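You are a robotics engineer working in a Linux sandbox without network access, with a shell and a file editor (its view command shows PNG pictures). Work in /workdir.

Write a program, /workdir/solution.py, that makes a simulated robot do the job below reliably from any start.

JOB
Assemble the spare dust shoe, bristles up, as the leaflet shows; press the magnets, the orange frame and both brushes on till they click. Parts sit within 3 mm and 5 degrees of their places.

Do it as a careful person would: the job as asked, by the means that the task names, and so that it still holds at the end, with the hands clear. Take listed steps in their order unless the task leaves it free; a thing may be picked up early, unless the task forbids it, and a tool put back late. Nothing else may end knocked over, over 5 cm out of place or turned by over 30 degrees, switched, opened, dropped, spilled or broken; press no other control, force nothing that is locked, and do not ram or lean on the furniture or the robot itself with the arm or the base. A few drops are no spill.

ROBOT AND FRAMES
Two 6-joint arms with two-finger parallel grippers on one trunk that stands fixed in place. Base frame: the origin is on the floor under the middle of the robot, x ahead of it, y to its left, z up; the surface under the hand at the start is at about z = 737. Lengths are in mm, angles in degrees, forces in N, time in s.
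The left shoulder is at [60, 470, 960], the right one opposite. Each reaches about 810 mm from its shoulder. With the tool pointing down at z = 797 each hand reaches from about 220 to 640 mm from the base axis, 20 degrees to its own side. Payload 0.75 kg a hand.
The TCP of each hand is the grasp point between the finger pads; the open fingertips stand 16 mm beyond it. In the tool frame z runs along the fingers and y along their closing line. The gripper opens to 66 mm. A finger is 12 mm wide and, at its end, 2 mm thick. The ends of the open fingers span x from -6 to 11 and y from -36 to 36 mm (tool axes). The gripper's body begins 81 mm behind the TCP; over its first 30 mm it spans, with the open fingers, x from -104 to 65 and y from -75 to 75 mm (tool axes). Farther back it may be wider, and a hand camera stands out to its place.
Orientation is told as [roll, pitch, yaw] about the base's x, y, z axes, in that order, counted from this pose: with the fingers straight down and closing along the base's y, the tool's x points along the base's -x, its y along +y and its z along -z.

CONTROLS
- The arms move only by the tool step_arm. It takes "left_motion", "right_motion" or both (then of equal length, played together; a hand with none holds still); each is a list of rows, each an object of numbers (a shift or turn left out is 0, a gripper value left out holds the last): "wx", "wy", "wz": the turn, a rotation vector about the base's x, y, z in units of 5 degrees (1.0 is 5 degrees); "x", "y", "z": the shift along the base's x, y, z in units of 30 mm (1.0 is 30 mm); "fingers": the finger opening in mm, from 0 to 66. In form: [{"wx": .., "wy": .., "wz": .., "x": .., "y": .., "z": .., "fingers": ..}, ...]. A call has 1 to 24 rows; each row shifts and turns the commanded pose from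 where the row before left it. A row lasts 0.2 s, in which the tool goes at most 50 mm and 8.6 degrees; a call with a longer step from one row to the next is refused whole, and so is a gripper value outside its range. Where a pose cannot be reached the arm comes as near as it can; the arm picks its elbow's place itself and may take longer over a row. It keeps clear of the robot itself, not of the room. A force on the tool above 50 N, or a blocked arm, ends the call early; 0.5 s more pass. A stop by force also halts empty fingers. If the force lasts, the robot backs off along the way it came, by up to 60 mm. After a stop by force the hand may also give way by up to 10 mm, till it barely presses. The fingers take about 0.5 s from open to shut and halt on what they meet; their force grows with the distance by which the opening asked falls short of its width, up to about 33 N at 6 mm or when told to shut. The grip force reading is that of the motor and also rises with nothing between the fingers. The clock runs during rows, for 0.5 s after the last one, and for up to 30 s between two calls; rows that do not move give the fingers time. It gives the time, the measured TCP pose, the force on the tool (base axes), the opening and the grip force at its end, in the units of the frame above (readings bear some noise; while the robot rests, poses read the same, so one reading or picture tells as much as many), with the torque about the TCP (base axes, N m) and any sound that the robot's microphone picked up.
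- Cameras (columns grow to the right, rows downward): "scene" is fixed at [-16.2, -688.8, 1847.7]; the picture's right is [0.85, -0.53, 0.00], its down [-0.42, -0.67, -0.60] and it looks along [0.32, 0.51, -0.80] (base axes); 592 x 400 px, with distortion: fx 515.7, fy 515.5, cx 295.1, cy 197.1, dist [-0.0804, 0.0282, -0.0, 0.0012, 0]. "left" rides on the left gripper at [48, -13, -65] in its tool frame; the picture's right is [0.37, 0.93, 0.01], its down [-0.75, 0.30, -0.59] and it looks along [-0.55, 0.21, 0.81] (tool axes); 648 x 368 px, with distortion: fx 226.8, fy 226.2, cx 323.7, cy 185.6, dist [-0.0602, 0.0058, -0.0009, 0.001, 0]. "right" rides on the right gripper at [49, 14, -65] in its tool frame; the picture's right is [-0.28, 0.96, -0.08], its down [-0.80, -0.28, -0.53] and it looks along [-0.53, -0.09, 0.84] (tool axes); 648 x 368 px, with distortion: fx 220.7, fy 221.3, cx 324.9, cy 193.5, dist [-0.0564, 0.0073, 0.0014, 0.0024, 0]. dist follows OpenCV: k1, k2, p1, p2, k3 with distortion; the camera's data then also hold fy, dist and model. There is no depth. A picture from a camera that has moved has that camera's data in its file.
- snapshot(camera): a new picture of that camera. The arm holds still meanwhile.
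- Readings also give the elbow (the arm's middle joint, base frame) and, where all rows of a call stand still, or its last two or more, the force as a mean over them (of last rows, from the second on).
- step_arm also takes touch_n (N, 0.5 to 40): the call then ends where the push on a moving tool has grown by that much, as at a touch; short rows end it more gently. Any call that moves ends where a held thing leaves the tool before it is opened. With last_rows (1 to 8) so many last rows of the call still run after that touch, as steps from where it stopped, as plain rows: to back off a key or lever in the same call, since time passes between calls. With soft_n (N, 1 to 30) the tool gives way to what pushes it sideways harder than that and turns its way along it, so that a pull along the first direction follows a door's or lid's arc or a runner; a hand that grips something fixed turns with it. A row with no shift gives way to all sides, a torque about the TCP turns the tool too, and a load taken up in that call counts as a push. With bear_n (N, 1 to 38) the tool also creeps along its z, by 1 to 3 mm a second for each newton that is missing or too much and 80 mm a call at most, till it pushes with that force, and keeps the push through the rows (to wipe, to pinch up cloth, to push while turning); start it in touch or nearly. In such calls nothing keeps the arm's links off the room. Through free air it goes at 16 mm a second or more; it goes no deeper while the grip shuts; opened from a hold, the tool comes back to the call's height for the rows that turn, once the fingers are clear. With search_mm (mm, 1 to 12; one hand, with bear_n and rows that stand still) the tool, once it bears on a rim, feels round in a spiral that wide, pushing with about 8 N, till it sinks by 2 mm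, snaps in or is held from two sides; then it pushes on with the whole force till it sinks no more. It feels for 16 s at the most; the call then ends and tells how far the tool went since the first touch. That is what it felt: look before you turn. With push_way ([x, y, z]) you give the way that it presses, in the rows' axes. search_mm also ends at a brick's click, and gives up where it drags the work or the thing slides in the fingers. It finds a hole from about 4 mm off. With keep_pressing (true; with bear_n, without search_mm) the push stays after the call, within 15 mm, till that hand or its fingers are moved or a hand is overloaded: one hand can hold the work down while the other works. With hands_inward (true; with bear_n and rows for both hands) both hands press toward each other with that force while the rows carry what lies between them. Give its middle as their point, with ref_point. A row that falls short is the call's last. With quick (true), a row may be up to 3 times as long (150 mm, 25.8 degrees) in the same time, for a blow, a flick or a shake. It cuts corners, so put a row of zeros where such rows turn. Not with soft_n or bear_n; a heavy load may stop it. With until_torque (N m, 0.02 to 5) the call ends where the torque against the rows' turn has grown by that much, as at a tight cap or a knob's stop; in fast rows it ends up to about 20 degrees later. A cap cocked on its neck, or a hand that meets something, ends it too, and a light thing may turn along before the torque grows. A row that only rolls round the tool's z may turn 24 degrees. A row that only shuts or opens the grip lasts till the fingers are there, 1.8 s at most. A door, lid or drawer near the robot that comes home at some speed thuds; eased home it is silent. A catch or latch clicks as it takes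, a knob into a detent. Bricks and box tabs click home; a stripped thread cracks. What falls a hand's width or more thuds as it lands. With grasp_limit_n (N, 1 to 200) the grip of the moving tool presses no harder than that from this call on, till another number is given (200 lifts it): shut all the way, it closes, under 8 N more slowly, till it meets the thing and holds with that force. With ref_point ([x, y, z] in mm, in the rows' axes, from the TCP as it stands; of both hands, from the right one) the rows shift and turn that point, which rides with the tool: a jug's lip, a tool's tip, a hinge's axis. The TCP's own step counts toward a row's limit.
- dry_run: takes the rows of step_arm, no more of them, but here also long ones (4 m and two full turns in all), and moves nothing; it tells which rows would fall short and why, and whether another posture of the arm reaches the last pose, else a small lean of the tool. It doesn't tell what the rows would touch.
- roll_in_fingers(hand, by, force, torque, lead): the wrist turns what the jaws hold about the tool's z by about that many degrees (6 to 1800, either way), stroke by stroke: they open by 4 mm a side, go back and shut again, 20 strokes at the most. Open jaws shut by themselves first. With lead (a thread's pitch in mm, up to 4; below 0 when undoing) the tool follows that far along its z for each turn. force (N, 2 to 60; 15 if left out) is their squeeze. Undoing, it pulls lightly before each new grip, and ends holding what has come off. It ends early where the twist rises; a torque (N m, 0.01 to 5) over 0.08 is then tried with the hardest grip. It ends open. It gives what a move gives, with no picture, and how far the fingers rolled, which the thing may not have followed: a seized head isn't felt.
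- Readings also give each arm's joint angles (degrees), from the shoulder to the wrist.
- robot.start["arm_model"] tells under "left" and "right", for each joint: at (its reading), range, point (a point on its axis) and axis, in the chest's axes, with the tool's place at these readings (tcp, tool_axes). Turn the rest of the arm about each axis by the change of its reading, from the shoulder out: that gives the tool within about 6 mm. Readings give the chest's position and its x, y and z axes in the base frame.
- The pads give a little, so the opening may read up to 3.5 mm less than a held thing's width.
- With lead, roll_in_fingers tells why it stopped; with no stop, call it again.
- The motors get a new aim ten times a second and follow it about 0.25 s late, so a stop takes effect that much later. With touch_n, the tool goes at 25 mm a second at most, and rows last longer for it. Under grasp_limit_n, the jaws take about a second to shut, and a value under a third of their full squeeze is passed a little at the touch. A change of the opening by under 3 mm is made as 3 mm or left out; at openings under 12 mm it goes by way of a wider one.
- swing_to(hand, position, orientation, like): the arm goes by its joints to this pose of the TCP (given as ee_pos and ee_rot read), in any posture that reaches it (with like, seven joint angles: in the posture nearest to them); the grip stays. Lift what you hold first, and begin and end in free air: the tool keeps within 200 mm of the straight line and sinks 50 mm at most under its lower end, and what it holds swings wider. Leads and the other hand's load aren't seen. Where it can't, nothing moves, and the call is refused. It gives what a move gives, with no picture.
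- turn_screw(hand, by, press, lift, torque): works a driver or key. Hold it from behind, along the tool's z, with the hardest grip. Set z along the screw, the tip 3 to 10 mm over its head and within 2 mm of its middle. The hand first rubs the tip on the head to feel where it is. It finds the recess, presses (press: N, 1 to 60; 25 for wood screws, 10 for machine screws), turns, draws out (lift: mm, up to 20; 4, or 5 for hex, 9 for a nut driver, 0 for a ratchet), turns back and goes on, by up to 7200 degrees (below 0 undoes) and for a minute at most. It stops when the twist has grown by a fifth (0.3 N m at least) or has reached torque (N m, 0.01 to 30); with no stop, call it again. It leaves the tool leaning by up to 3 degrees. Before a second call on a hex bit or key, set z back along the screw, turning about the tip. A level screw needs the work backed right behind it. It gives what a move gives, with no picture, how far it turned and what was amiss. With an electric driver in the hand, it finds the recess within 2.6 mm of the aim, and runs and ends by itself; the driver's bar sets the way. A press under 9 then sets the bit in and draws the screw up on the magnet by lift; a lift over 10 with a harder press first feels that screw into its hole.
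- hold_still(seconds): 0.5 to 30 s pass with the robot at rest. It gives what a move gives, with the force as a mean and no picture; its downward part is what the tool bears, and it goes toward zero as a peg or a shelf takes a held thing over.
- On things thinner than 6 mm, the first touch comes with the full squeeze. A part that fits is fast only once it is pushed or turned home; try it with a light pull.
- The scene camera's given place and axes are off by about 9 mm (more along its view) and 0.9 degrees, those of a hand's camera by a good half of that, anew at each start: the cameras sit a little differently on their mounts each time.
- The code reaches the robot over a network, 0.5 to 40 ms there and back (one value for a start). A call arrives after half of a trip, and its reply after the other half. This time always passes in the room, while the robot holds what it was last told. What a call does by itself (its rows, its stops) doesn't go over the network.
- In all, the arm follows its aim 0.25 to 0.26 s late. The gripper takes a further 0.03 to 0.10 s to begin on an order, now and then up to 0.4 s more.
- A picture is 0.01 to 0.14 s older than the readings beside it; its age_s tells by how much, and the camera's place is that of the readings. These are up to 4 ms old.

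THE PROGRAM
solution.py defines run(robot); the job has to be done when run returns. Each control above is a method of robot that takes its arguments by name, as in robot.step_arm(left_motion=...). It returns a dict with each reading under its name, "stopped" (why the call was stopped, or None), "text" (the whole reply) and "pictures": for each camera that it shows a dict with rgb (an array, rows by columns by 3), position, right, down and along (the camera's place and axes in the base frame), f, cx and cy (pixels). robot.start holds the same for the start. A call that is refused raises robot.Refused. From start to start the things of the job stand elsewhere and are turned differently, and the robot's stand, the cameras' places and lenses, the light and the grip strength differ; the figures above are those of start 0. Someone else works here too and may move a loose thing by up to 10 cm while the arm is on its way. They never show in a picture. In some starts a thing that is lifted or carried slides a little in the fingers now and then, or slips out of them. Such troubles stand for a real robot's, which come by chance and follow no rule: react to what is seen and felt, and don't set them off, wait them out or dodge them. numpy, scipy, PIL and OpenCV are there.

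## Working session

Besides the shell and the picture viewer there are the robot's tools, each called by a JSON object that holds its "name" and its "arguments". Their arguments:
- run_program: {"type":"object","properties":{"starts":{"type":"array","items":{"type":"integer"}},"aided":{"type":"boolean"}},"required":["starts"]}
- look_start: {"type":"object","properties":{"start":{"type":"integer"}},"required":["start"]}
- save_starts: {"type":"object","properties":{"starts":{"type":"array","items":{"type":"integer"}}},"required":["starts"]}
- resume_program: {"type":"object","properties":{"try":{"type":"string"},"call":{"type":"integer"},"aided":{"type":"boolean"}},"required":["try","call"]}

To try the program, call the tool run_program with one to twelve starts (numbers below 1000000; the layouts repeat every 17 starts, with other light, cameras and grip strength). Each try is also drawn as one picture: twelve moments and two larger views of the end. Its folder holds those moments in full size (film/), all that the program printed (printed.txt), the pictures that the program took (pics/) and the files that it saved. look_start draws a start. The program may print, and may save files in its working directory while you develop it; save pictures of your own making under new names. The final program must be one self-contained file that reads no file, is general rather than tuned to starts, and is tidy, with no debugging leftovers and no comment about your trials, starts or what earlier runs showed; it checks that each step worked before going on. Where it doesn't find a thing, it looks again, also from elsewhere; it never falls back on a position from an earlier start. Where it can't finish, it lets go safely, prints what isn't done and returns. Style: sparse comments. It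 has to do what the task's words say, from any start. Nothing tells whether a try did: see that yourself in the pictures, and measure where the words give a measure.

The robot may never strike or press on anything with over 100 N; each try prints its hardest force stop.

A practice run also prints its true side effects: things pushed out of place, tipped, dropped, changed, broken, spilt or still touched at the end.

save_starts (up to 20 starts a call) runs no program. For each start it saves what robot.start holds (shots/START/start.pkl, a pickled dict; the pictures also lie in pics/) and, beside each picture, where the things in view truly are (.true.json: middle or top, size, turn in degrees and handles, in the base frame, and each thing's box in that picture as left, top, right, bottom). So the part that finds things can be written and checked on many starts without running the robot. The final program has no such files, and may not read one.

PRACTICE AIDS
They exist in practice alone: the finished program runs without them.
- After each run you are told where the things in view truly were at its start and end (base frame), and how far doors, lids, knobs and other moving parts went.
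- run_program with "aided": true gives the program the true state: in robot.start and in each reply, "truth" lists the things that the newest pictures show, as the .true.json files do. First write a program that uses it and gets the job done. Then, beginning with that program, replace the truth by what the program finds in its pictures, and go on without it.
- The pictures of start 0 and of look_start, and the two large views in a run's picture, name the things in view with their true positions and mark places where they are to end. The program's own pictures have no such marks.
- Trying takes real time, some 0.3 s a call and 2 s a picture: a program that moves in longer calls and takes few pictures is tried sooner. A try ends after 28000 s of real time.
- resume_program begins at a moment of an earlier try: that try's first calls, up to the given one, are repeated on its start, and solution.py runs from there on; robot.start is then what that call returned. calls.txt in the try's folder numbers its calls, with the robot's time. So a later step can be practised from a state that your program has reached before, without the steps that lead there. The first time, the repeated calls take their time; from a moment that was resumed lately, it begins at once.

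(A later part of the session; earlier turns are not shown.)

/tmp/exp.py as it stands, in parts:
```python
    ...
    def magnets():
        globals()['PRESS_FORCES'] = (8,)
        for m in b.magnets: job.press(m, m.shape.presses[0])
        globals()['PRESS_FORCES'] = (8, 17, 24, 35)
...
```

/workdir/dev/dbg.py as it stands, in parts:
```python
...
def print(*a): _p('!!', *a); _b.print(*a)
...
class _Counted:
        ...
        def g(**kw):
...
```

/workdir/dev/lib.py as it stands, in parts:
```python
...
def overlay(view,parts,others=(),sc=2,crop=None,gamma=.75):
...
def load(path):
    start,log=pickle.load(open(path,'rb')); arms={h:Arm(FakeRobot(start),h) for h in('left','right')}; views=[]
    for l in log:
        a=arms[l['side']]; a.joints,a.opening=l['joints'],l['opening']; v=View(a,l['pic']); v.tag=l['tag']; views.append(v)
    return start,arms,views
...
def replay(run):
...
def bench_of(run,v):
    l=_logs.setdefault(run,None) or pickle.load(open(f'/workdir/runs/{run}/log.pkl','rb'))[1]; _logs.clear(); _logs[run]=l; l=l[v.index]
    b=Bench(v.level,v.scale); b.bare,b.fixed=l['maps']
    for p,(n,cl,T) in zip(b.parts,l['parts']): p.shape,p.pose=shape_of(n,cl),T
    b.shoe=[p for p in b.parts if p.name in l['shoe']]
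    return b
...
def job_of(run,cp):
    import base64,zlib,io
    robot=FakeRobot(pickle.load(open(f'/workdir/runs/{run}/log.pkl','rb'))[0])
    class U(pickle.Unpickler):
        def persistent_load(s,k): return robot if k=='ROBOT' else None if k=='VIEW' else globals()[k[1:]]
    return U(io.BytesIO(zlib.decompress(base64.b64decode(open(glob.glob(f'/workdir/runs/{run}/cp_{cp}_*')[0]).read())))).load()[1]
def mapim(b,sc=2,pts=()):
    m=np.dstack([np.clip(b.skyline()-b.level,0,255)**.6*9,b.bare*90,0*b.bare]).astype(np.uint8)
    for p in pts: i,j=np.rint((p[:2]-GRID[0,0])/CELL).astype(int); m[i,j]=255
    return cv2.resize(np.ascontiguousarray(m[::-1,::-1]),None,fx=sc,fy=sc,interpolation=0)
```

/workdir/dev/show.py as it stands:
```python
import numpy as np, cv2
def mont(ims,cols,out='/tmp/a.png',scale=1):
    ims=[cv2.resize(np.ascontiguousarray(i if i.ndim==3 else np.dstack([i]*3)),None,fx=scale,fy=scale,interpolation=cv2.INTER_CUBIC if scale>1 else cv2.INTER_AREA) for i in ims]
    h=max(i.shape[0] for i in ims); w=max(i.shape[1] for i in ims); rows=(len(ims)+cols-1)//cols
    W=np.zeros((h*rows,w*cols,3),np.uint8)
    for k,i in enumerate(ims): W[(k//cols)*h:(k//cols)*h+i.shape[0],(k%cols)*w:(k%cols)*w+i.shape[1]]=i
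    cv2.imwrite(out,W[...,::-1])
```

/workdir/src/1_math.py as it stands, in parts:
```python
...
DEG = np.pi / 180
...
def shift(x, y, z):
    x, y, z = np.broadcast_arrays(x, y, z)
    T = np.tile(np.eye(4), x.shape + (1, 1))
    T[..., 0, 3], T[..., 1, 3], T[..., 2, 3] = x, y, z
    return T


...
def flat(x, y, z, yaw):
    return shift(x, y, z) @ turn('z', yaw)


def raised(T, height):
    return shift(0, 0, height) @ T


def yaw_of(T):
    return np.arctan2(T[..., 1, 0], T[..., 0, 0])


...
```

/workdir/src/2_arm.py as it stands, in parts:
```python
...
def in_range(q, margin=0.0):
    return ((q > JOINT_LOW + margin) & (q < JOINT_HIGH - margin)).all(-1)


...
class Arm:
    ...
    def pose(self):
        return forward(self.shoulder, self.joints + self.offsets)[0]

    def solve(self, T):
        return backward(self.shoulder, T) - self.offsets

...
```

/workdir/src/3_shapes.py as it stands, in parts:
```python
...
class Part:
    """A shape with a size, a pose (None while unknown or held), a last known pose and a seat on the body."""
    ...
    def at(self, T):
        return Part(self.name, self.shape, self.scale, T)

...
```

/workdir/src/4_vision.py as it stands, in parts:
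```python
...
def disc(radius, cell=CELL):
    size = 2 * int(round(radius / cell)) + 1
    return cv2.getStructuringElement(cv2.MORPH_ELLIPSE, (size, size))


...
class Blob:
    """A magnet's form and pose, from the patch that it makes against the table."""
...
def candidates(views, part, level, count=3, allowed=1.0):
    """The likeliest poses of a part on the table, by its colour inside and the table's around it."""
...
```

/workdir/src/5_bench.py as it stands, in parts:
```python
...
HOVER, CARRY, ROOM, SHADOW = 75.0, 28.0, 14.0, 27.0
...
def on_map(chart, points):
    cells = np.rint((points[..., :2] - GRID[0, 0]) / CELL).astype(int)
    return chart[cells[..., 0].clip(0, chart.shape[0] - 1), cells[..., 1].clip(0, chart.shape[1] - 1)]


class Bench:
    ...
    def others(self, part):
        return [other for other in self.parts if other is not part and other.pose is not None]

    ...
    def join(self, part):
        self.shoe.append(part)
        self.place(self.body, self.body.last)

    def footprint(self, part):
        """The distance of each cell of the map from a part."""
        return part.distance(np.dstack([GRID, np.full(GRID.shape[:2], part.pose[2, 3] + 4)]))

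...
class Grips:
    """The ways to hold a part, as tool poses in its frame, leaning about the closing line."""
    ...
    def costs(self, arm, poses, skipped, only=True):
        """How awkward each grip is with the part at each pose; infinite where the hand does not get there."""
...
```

```bash
cd /workdir/dev && cat > see.py <<'E'
# see.py run cols scale crop  [run/]idx[:part] ...
from lib import *
run=sys.argv[1]; R={}; cols,sc,crop=int(sys.argv[2]),float(sys.argv[3]),int(sys.argv[4]); ims=[]
for a in sys.argv[5:]:
    if '/' in a: r,a=a.split('/'); run=r if '_' in r else run[:9]+r
    if run not in R: R={run:replay(run)}
    i,*n=a.split(':'); v=R[run][int(i)]; ps=[p for k in n for m,p in v.parts.items() if m.startswith(k.lstrip('-').replace('_',' '))]
    class N:
        middle=np.zeros(3)
        def outline(s,e): return (np.zeros((0,3)),)*3
    if n and n[0][0]=='-': ps=[Part('x',N(),1,shift(*ps[0].place))] if ps else []
    if n and n[0][0]=='@': ps=[Part('x',N(),1,shift(*map(float,n[0][1:].split(',')),v.level+6))]
    im=np.ascontiguousarray(overlay(v,ps,list(v.parts.values()),sc,crop if ps else None)[::-1,::-1]); cv2.putText(im,run[9:]+'/'+i,(4,16),0,.55,(255,255,0),2); ims.append(im)
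mont(ims,cols)
E
cat > where.py <<'E'
# where.py run name from to
import pickle,sys
st,log=pickle.load(open(f'/workdir/runs/{sys.argv[1]}/log.pkl','rb')); seen=set()
for i in range(int(sys.argv[3]),min(len(log),int(sys.argv[4]))):
    for x in log[i]['truth'] or []:
        s='%s %s yaw %s tilt %s'%(x['name'],x['centre'],x['yaw'],x['tilt'])
        if sys.argv[2] in x['name'] and s not in seen: print(i,s); seen.add(s)
E
grep -n "CONFIRM\|SEARCH" ../runs/025_start9/out.txt | head -24 | cut -c1-110; grep -n "CONFIRM" ../runs/025_start15/out.txt | grep magnet | head -5;  grep -A6 "PICK second" ../runs/025_start15/out.txt | head -7; grep -B4 -A2 "met some" ../runs/025_start7/out.txt; python3 where.py 025_start16 magnet 0 60; rm -f /tmp/a.png; python3 see.py 025_start9 3 1 0 20 57 13/79 15/47 16/21 16/33
```

```text
1:CONFIRM #14 body [474.  82.] True Body [474.   81.8 762.9] dz 0.0 tilt 0.0
2:CONFIRM #15 frame [340. 134.] True Frame [339.7 134.5 751.3] dz 0.0 tilt 0.0
3:CONFIRM #16 wide brush [458. 296.] True Brush [457.7 296.  751.3] dz 0.0 tilt 0.0
4:CONFIRM #17 narrow brush [ 398. -105.] True Brush [ 398.9 -106.   751.3] dz 0.0 tilt 0.0
5:CONFIRM #18 collar [320. 299.] True Collar [320.1 298.9 758. ] dz 0.0 tilt 0.0
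6:CONFIRM #19 grille [ 339. -163.] True Grille [ 339.6 -163.9  753.2] dz 0.0 tilt 0.0
7:CONFIRM #20 first magnet [ 439. -188.] True LyingMagnet [ 439.8 -188.9  753.2] dz 0.0 tilt 0.0
8:SEARCH [ 396. -120.  747.]
9:SEARCH [516. 315. 747.]
10:SEARCH [432.  45. 747.]
11:SEARCH [516.  60. 747.]
12:SEARCH [ 396. -171.  747.]
13:SEARCH [465. 129. 747.]
14:SEARCH [522. 111. 747.]
15:SEARCH [273.  69. 747.]
17:CONFIRM #35 second magnet [ 391. -170.] True LyingMagnet [ 392.5 -170.5  753.2] dz 0.0 tilt 0.0
24:CONFIRM #43 wide brush [458. 296.] False Brush
25:CONFIRM #44 wide brush [470. 240.] True Brush [469.9 239.2 751.3] dz 0.0 tilt 0.0
26:CONFIRM #45 first magnet [ 440. -189.] True LyingMagnet [ 439.7 -189.   753.2] dz 0.0 tilt 0.0
27:CONFIRM #46 second magnet [ 392. -170.] True LyingMagnet [ 392.5 -170.1  753.2] dz 0.0 tilt 0.0
53:CONFIRM #64 second magnet [ 393. -170.] True LyingMagnet [ 392.4 -170.1  753.2] dz 0.0 tilt 0.0
54:CONFIRM #65 first magnet [507. 309.] True Magnet [507.8 310.1 761.9] dz 0.0 tilt 0.0
7:CONFIRM #20 first magnet [574.  67.] True LyingMagnet [574.4  67.5 753.5] dz 0.0 tilt 0.0
8:CONFIRM #21 second magnet [278.  87.] True LyingMagnet [274.3  90.5 753.5] dz 0.0 tilt 0.0
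18:CONFIRM #31 first magnet [574.  67.] True LyingMagnet [574.7  67.3 753.5] dz 0.0 tilt 0.0
19:CONFIRM #32 second magnet [274.  91.] True Magnet [277.8  92.8 761.9] dz 0.0 tilt 0.0
107:CONFIRM #66 second magnet [408. 286.] False Magnet
PICK second magnet left at [278.  93.] grip [0. 0. 7.] lean 0 call 200
   track #47 second magnet Magne [ 2.73 -1.71  0.  ] share 0.80 n 0
   track #48 second magnet Magne LOST
   settle x2 [ 0.28  0.44 -0.06  0.28  0.27  0.2 ]
   width 11.3 closed 9.8 lifted 9.8
INSERT second magnet call 211
   track #49 body  [-0.31 -0.64 -0.21] share 0.92 n 123
CHECKPOINT frame 340 
PICK frame left at [346.  30.] grip [ 46. -32.   1.] lean 0 call 340
   track #63 frame  [-0.12  0.05 -0.06] share 0.99 n 149
   width 28.6 closed 11.4 lifted 44.7
!! Trying again: the left hand met something.
CHECKPOINT recover 346 
PICK frame left at [345.  30.] grip [ 46. -32.   1.] lean 0 call 365
0 magnet plug [460.0, -216.0, 742.0] yaw 87.0 tilt 90
2 magnet plug [600.0, -150.0, 742.0] yaw 129.0 tilt 90
32 magnet plug [447.0, -22.0, 768.0] yaw -147.0 tilt 90
33 magnet plug [537.0, -27.0, 743.0] yaw 177.0 tilt 90
```

View /tmp/a.png

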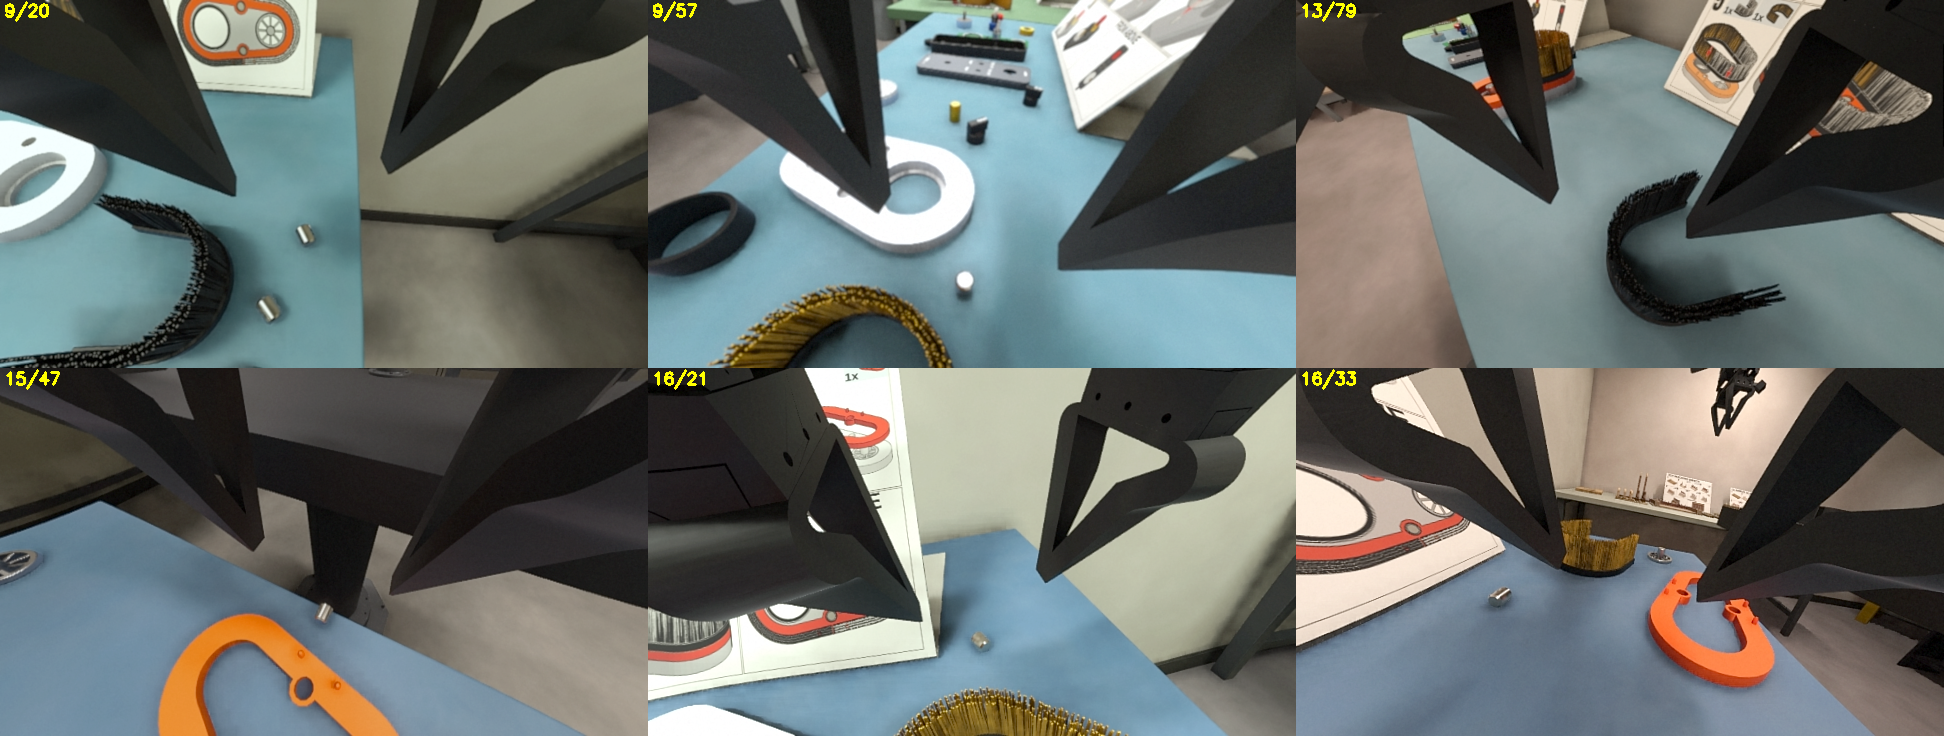

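```bash
cd /workdir/dev && ls ../runs/025_start16 | tr '\n' ' '; cat > y.py <<'E'
from lib import *
ims=[]
for cp,i in ((sorted(int(f.split('_')[-2]) for f in glob.glob('../runs/025_start16/cp_*'))[3],0),(461,1)):
    self=job_of('025_start16',cp); b=self.bench; part=b.magnets[i]; print(part.place,yaw_of(part.pose)/DEG)
    leans=np.arange(-60,61,6); g=Grips(b,part,[(0,0,1.5,a*DEG,12) for a in range(0,180,10)],leans)
    for arm in self.arms:
        c=g.costs(arm,[part.pose],[part])[0].reshape(18,2,-1); tools=part.pose@g.poses
        r=(in_range(arm.solve(tools),3*DEG)&in_range(arm.solve(raised(tools,HOVER)),DEG)).reshape(18,2,-1)
        if r.any():
            print(arm.side)
            for a in range(18): print('%3d'%(a*10),' '.join(''.join('O' if np.isfinite(c[a,h,l]) else 'x' if r[a,h,l] else '.' for l in range(len(leans))) for h in (0,1)))
    ims.append(mapim(b))
mont(ims,2)
E
rm -f /tmp/a.png; python3 y.py > /tmp/o.txt; pr -3 -t -w 150 /tmp/o.txt; grep -B7 -A3 "does not reach" ../runs/025_start16/out.txt | head -12
```

```text
calls.txt cp_147_recover.z cp_197_recover.z cp_225_recover.z cp_253_recover.z cp_281_recover.z cp_309_recover.z cp_337_recover.z cp_365_recover.z cp_461_secondmagnet.z cp_489_recover.z cp_538_recover.z cp_583_recover.z cp_608_recover.z cp_634_recover.z cp_660_recover.z cp_685_recover.z cp_711_recover.z cp_736_recover.z cp_75_firstmagnet.z film film.png log.pkl moves.pkl out.txt pics printed.txt solution.py [542.12 -27.22 741.93] 93.0			  right						    right
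left						    0 ..................x.. ..xx.................     0 ..................... .....................
  0 ..................... .....................	   10 ................OOxxx .xxxOO...............    10 ..................... .....................
 10 ..................... .....................	   20 ...............OOOx.. ..xxOO...............    20 ..................... .....................
 20 ..................... .....................	   30 ...............OOO... ....OO...............    30 ..................... .....................
 30 ..................... .....................	   40 ...............OO.... .....................    40 ................xxxx. ..xxxx...............
 40 ..................... .....................	   50 ...............OOO... ...xxxO..............    50 ..............xxxxxxx xxxxxxx..............
 50 ..................... .....................	   60 ...............OOOx.. ..xxxx...............    60 ..............xxxxxx. .xxxxxxx.............
 60 ..................... .....................	   70 ................xxxx. .xxxxx...............    70 ..............xxxxx.. ..xxxxxx.............
 70 ..................... .....................	   80 ..................... .....................    80 .............xxxx.... ....xx...............
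 80 ..................... .....................	   90 ..................... .....................    90 .............xxxx.... .....................
 90 ..................... .....................	  100 ..................... .....................   100 .............xxxx.... ....xxxx.............
100 ..................... .....................	  110 ..................... .....................   110 ..............xxxxx.. ..xxxxxx.............
110 .xx.................. ...................x.	  120 ..................... .....................   120 ..............xxxxxx. .xxxxxx..............
120 ...O................. .................O...	  130 ..................... .....................   130 ...............xxxxxx xxxxxx...............
130 ..................... .................O...	  140 ..................... .....................   140 ..................... .....................
140 ...O................. .................O...	  150 ..................... .....................   150 ..................... .....................
150 .xx.................. ..................xx.	  160 ..................... .....................   160 ..................... .....................
160 ..................... .....................	  170 ..................... .....................   170 ..................... .....................
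170 ..................... .....................	  [ 603.94 -149.48  741.93] 32.99999999999999
   track #113 wide brush  [0.38 0.39 0.19] share 1.00 n 118
   track #114 wide brush  [-0.06  0.05  0.18] share 0.97 n 113
   settle x3 [ 0.51  0.96 -0.48  0.13  0.06  0.04]
   held #115 [ 9.6   0.05 -2.71 -1.82  0.38 -5.35]
   width 9.2 closed 9.7 lifted 9.7
PUT wide brush [462.  33.] -33
   held #116 [ -9.29  -0.29   0.81   0.83 -13.02   4.31]
!! Trying again: the right arm does not reach.
PUT wide brush [489. -48.] -28
   held #118 [ 0.23 -0.09  0.12 -0.09 -0.69 -0.5 ]
CHECKPOINT recover 489 
--
```

View /tmp/a.png

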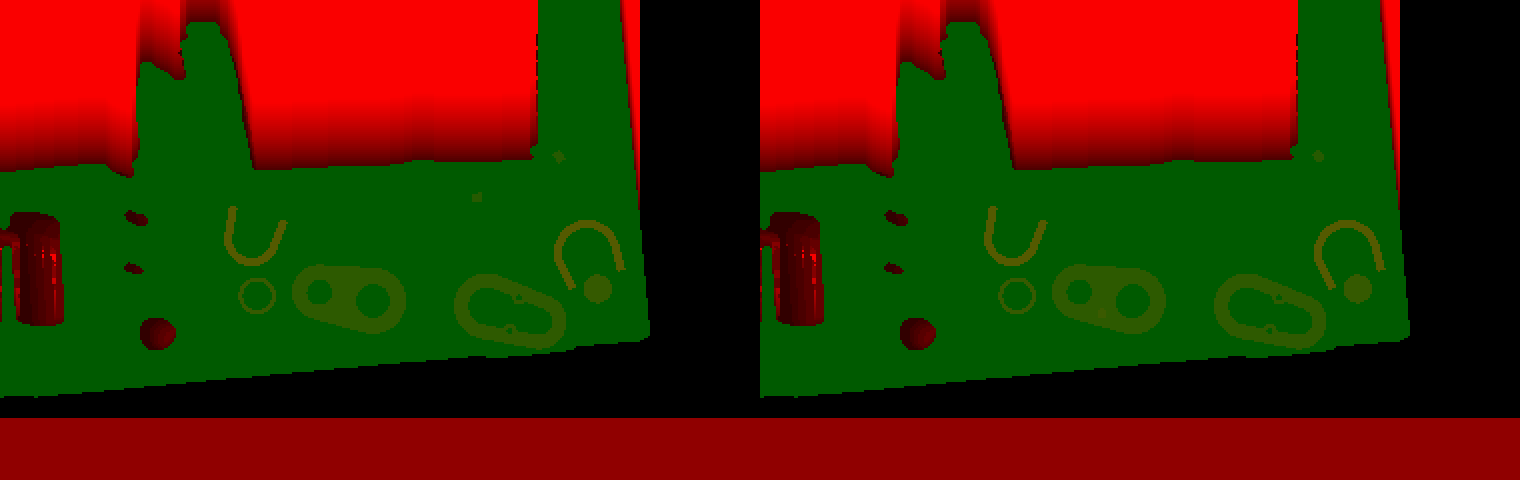

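```bash
cd /workdir/dev && grep -h "PICK wide" ../runs/025_start16/out.txt; python3 where.py 025_start16 wide 112 150; grep "held" ../runs/025*/out.txt | python3 -c "
import sys,re
for l in sys.stdin:
    m=re.search(r'\[(.*)\]',l)
    if not m or max(abs(float(x)) for x in m[1].split())>3: print(l.strip()[8:])
"; rm -f /tmp/a.png; python3 see.py 025_start16 3 1 0 115:wide 116:wide 118:wide
```

```text
PICK wide brush right at [ 502. -145.] grip [ -0. -43.   1.] lean 0 call 175
PICK wide brush right at [ 459. -192.] grip [-43.   1.   3.] lean 24 call 461
PICK wide brush right at [489. -48.] grip [-37.  23.   3.] lean 24 call 513
PICK wide brush right at [510. -48.] grip [-42. -12.   3.] lean 24 call 562
112 wide brush [457.0, -191.0, 758.0] yaw -159.0 tilt 0
115 wide brush [458.0, -184.0, 759.0] yaw -166.0 tilt 2
116 wide brush [453.0, 34.0, 784.0] yaw -38.0 tilt 12
117 wide brush [454.0, 35.0, 804.0] yaw -38.0 tilt 12
118 wide brush [483.0, -48.0, 782.0] yaw -29.0 tilt 1
119 wide brush [482.0, -47.0, 758.0] yaw -30.0 tilt 0
128 wide brush [478.0, -47.0, 761.0] yaw -33.0 tilt 4
129 wide brush [458.0, 32.0, 781.0] yaw 19.0 tilt 17
130 wide brush [459.0, 31.0, 801.0] yaw 19.0 tilt 17
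131 wide brush [504.0, -53.0, 788.0] yaw 53.0 tilt 1
132 wide brush [502.0, -52.0, 758.0] yaw 54.0 tilt 0
141 wide brush [497.0, -50.0, 759.0] yaw 61.0 tilt 2
142 wide brush [438.0, 47.0, 784.0] yaw 132.0 tilt 11
143 wide brush [441.0, 51.0, 758.0] yaw 131.0 tilt 0
025_start13/out.txt:   held #24 [-0.19  0.02 -0.3   0.49  0.03 -3.11]
025_start13/out.txt:   held #70 [-0.69  0.16 -1.41  0.26  6.73  1.2 ]
025_start14/out.txt:   held #50 UNSEEN
025_start14/out.txt:   held #51 [ 1.04  0.25 -0.21 -1.33 -2.93  8.23]
025_start14/out.txt:   held #75 [ 1.85 -0.11  3.82  0.74  1.35 -0.37]
025_start14/out.txt:   TEXT t=706 stopped in row 3 (left hand): the held thing left the tool; the commanded pose is now the measured one
025_start14/out.txt:   held #94 [-2.49  0.07  4.52 -0.46 -1.48 -0.58]
025_start15/out.txt:   held #93 [-0.39 -0.08  6.68  0.23 -1.18  0.01]
025_start15/out.txt:   held #115 [-1.04  0.06 -3.28  0.53  7.73  1.7 ]
025_start15/out.txt:   held #122 [-0.79 -1.41  1.22 -1.37 -0.2  -7.78]
025_start15/out.txt:   held #127 [-1.91  0.13 -0.05  0.26  2.06  3.44]
025_start16/out.txt:   held #24 [-0.32  0.11  0.09 -0.13 -0.32 -3.18]
025_start16/out.txt:   held #115 [ 9.6   0.05 -2.71 -1.82  0.38 -5.35]
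025_start16/out.txt:   held #116 [ -9.29  -0.29   0.81   0.83 -13.02   4.31]
025_start16/out.txt:   held #129 [ -0.58  -0.33   3.25  -4.34 -16.04  -1.93]
025_start16/out.txt:   held #141 [ 3.74 -0.5  -4.56 -0.3  10.62 -1.91]
025_start8/out.txt:   TEXT t=711 stopped in row 4 (left hand): the held thing left the tool; the commanded pose is now the measured one
025_start8/out.txt:   held #83 [ 1.21  0.04  4.16 -0.42  2.01  0.89]
```

View /tmp/a.png

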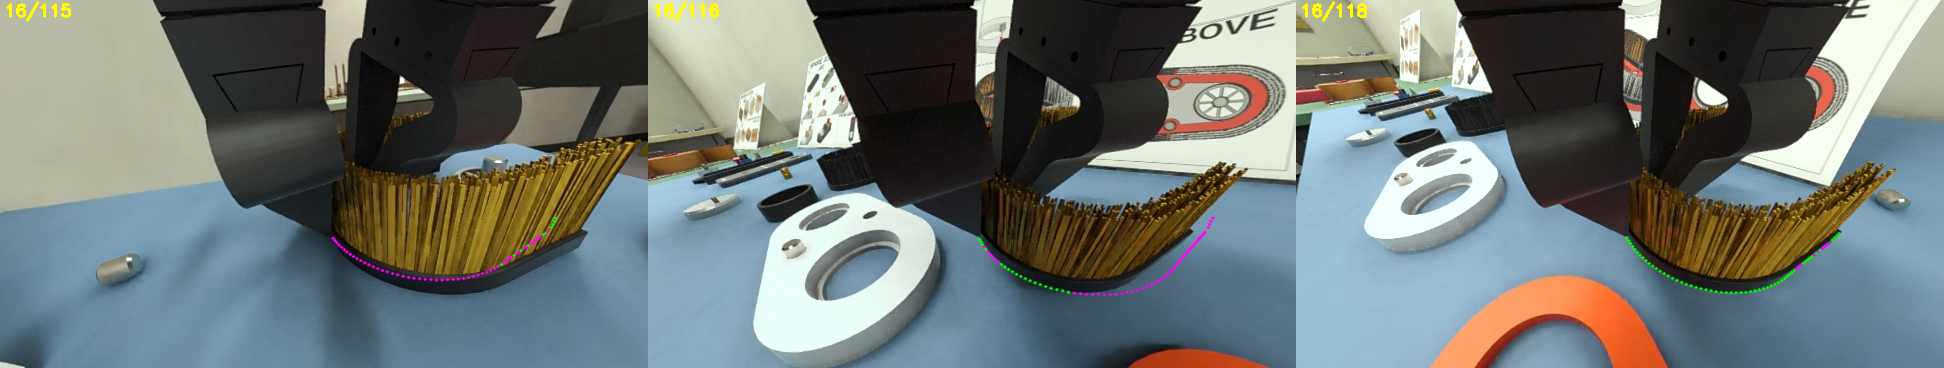

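```bash
cd /workdir/dev && cat > y.py <<'E'
from lib import *
run='025_start9'; vs=replay(run); b=bench_of(run,vs[21]); part=b.magnets[1]
allowed=cv2.morphologyEx(b.bare, cv2.MORPH_CLOSE, disc(30)); print('allowed',on_map(allowed,np.array([392,-170.])))
for o in b.others(part): allowed=allowed*(b.footprint(o)>3)
print([(round(float(m),2),T[:2,3].round().astype(int).tolist()) for m,T in candidates(vs[:21],part,b.level,45,allowed)])
ims=[mapim(b)]
for run,idx in (('025_start15',(21,32,47,48)),('025_start9',(57,65))):
    vs=replay(run)
    for i in idx:
        v=vs[i]; b=bench_of(run,v); p=b.magnets[run[-1]=='5']; T=flat(*((276,92) if run[-1]=='5' else (507,309)),b.level,0)
        m=Blob(v,p.at(T),b.others(p),6); M=Magnet; globals()['Magnet']=LyingMagnet; m2=Blob(v,p.at(T),b.others(p),6); globals()['Magnet']=M; L=LyingMagnet; globals()['LyingMagnet']=M; m3=Blob(v,p.at(T),b.others(p),6); globals()['LyingMagnet']=L
        print(run,i,'lying %.2f'%m2.share,m2.pose[:2,3].round(1),round(yaw_of(m2.pose)/DEG),'upright %.2f'%m3.share)
M=pickle.load(open('../runs/025_start7/moves.pkl','rb'))
for m in M:
    if 336<m['call']<347: print(m['call'],((m['aim']-m['q'])/DEG).round(2),m['heading'],m['T'][:3,3].round(),m['force'].round(),m['opening'],len(m['aims']))
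mont(ims,1)
E
rm -f /tmp/a.png; python3 y.py
```

```text
allowed 1
[(0.74, [348, 498]), (0.73, [603, 507]), (0.72, [792, 420]), (0.68, [792, 354]), (0.68, [792, 444]), (0.67, [792, 399]), (0.65, [609, -171]), (0.65, [792, 375]), (0.64, [792, 333]), (0.64, [711, 495]), (0.64, [687, 498]), (0.64, [366, 507]), (0.63, [663, 498]), (0.63, [738, 495]), (0.63, [606, -108]), (0.63, [642, 498]), (0.63, [606, -72]), (0.63, [606, -129]), (0.62, [615, 234]), (0.62, [606, -51]), (0.62, [606, -150]), (0.61, [609, 9]), (0.61, [609, -12]), (0.61, [759, 495]), (0.61, [609, 33]), (0.61, [333, 513]), (0.61, [609, 54]), (0.6, [609, 81]), (0.6, [792, 465]), (0.59, [609, 129]), (0.59, [609, 102]), (0.59, [381, 612]), (0.58, [609, 153]), (0.58, [612, 189]), (0.58, [612, 213]), (0.57, [603, 528]), (0.55, [603, 555]), (0.55, [603, 576]), (0.54, [603, 621]), (0.54, [603, 597]), (0.54, [603, 669]), (0.53, [603, 648]), (0.51, [792, 312]), (0.48, [780, 495]), (0.48, [534, 597])]
025_start15 21 lying 0.88 [274.3  90.5] 3 upright 0.88
025_start15 32 lying 0.85 [277.8  92.8] 0 upright 0.85
025_start15 47 lying 0.78 [280.6  91.1] 0 upright 0.78
025_start15 48 lying 0.53 [282.5  92.5] 0 upright 0.53
025_start9 57 lying 0.87 [508.8 310.2] -81 upright 0.87
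025_start9 65 lying 0.87 [507.8 310. ] 0 upright 0.87
337 [ 0.15 -0.89  0.13 -0.38  0.12  0.71] [-1.  1.  1. -1. -1. -1.] [453. 421. 777.] [-1.  1.  8.] 0.0 8
338 [ 0.41 -0.52  0.38 -0.18  0.65  0.25] [-1.  1.  1. -1. -1. -1.] [453. 421. 777.] [-2.  0. 11.] 0.0 2
339 [ 0.43 -1.79 -0.42 -0.3   0.74  0.65] [-1.  1.  1. -1. -1. -1.] [454. 421. 777.] [-5. -0.  0.] 0.0 2
340 [ 0.58 -2.12 -1.37 -0.4   1.4   1.04] [ 1. -1. -1. -1.  1.  1.] [452. 423. 851.] [-0. -1. -5.] 0.0 7
341 [ 0.01 -2.54  1.27 -0.28 -0.26  0.48] [-1.  1. -1. -1.  1.  1.] [380.  32. 824.] [-5.  8.  2.] 65.7 15
344 [ 0.   -1.9   1.61 -0.12 -0.61 -0.2 ] [-1.  1.  1.  1. -1. -1.] [381.  32. 775.] [ 1. -1.  3.] 44.7 5
345 [ 0.   -1.91  1.09 -0.23 -0.1   0.09] [-1.  1.  1.  1. -1. -1.] [380.  34. 772.] [ 1. -2.  2.] 56.7 0
346 [ 0.04 -2.87 -0.3  -0.24  0.03  0.09] [-1. -1. -1.  1.  1. -1.] [380.  33. 851.] [ 1. -1. -5.] 56.7 6
```

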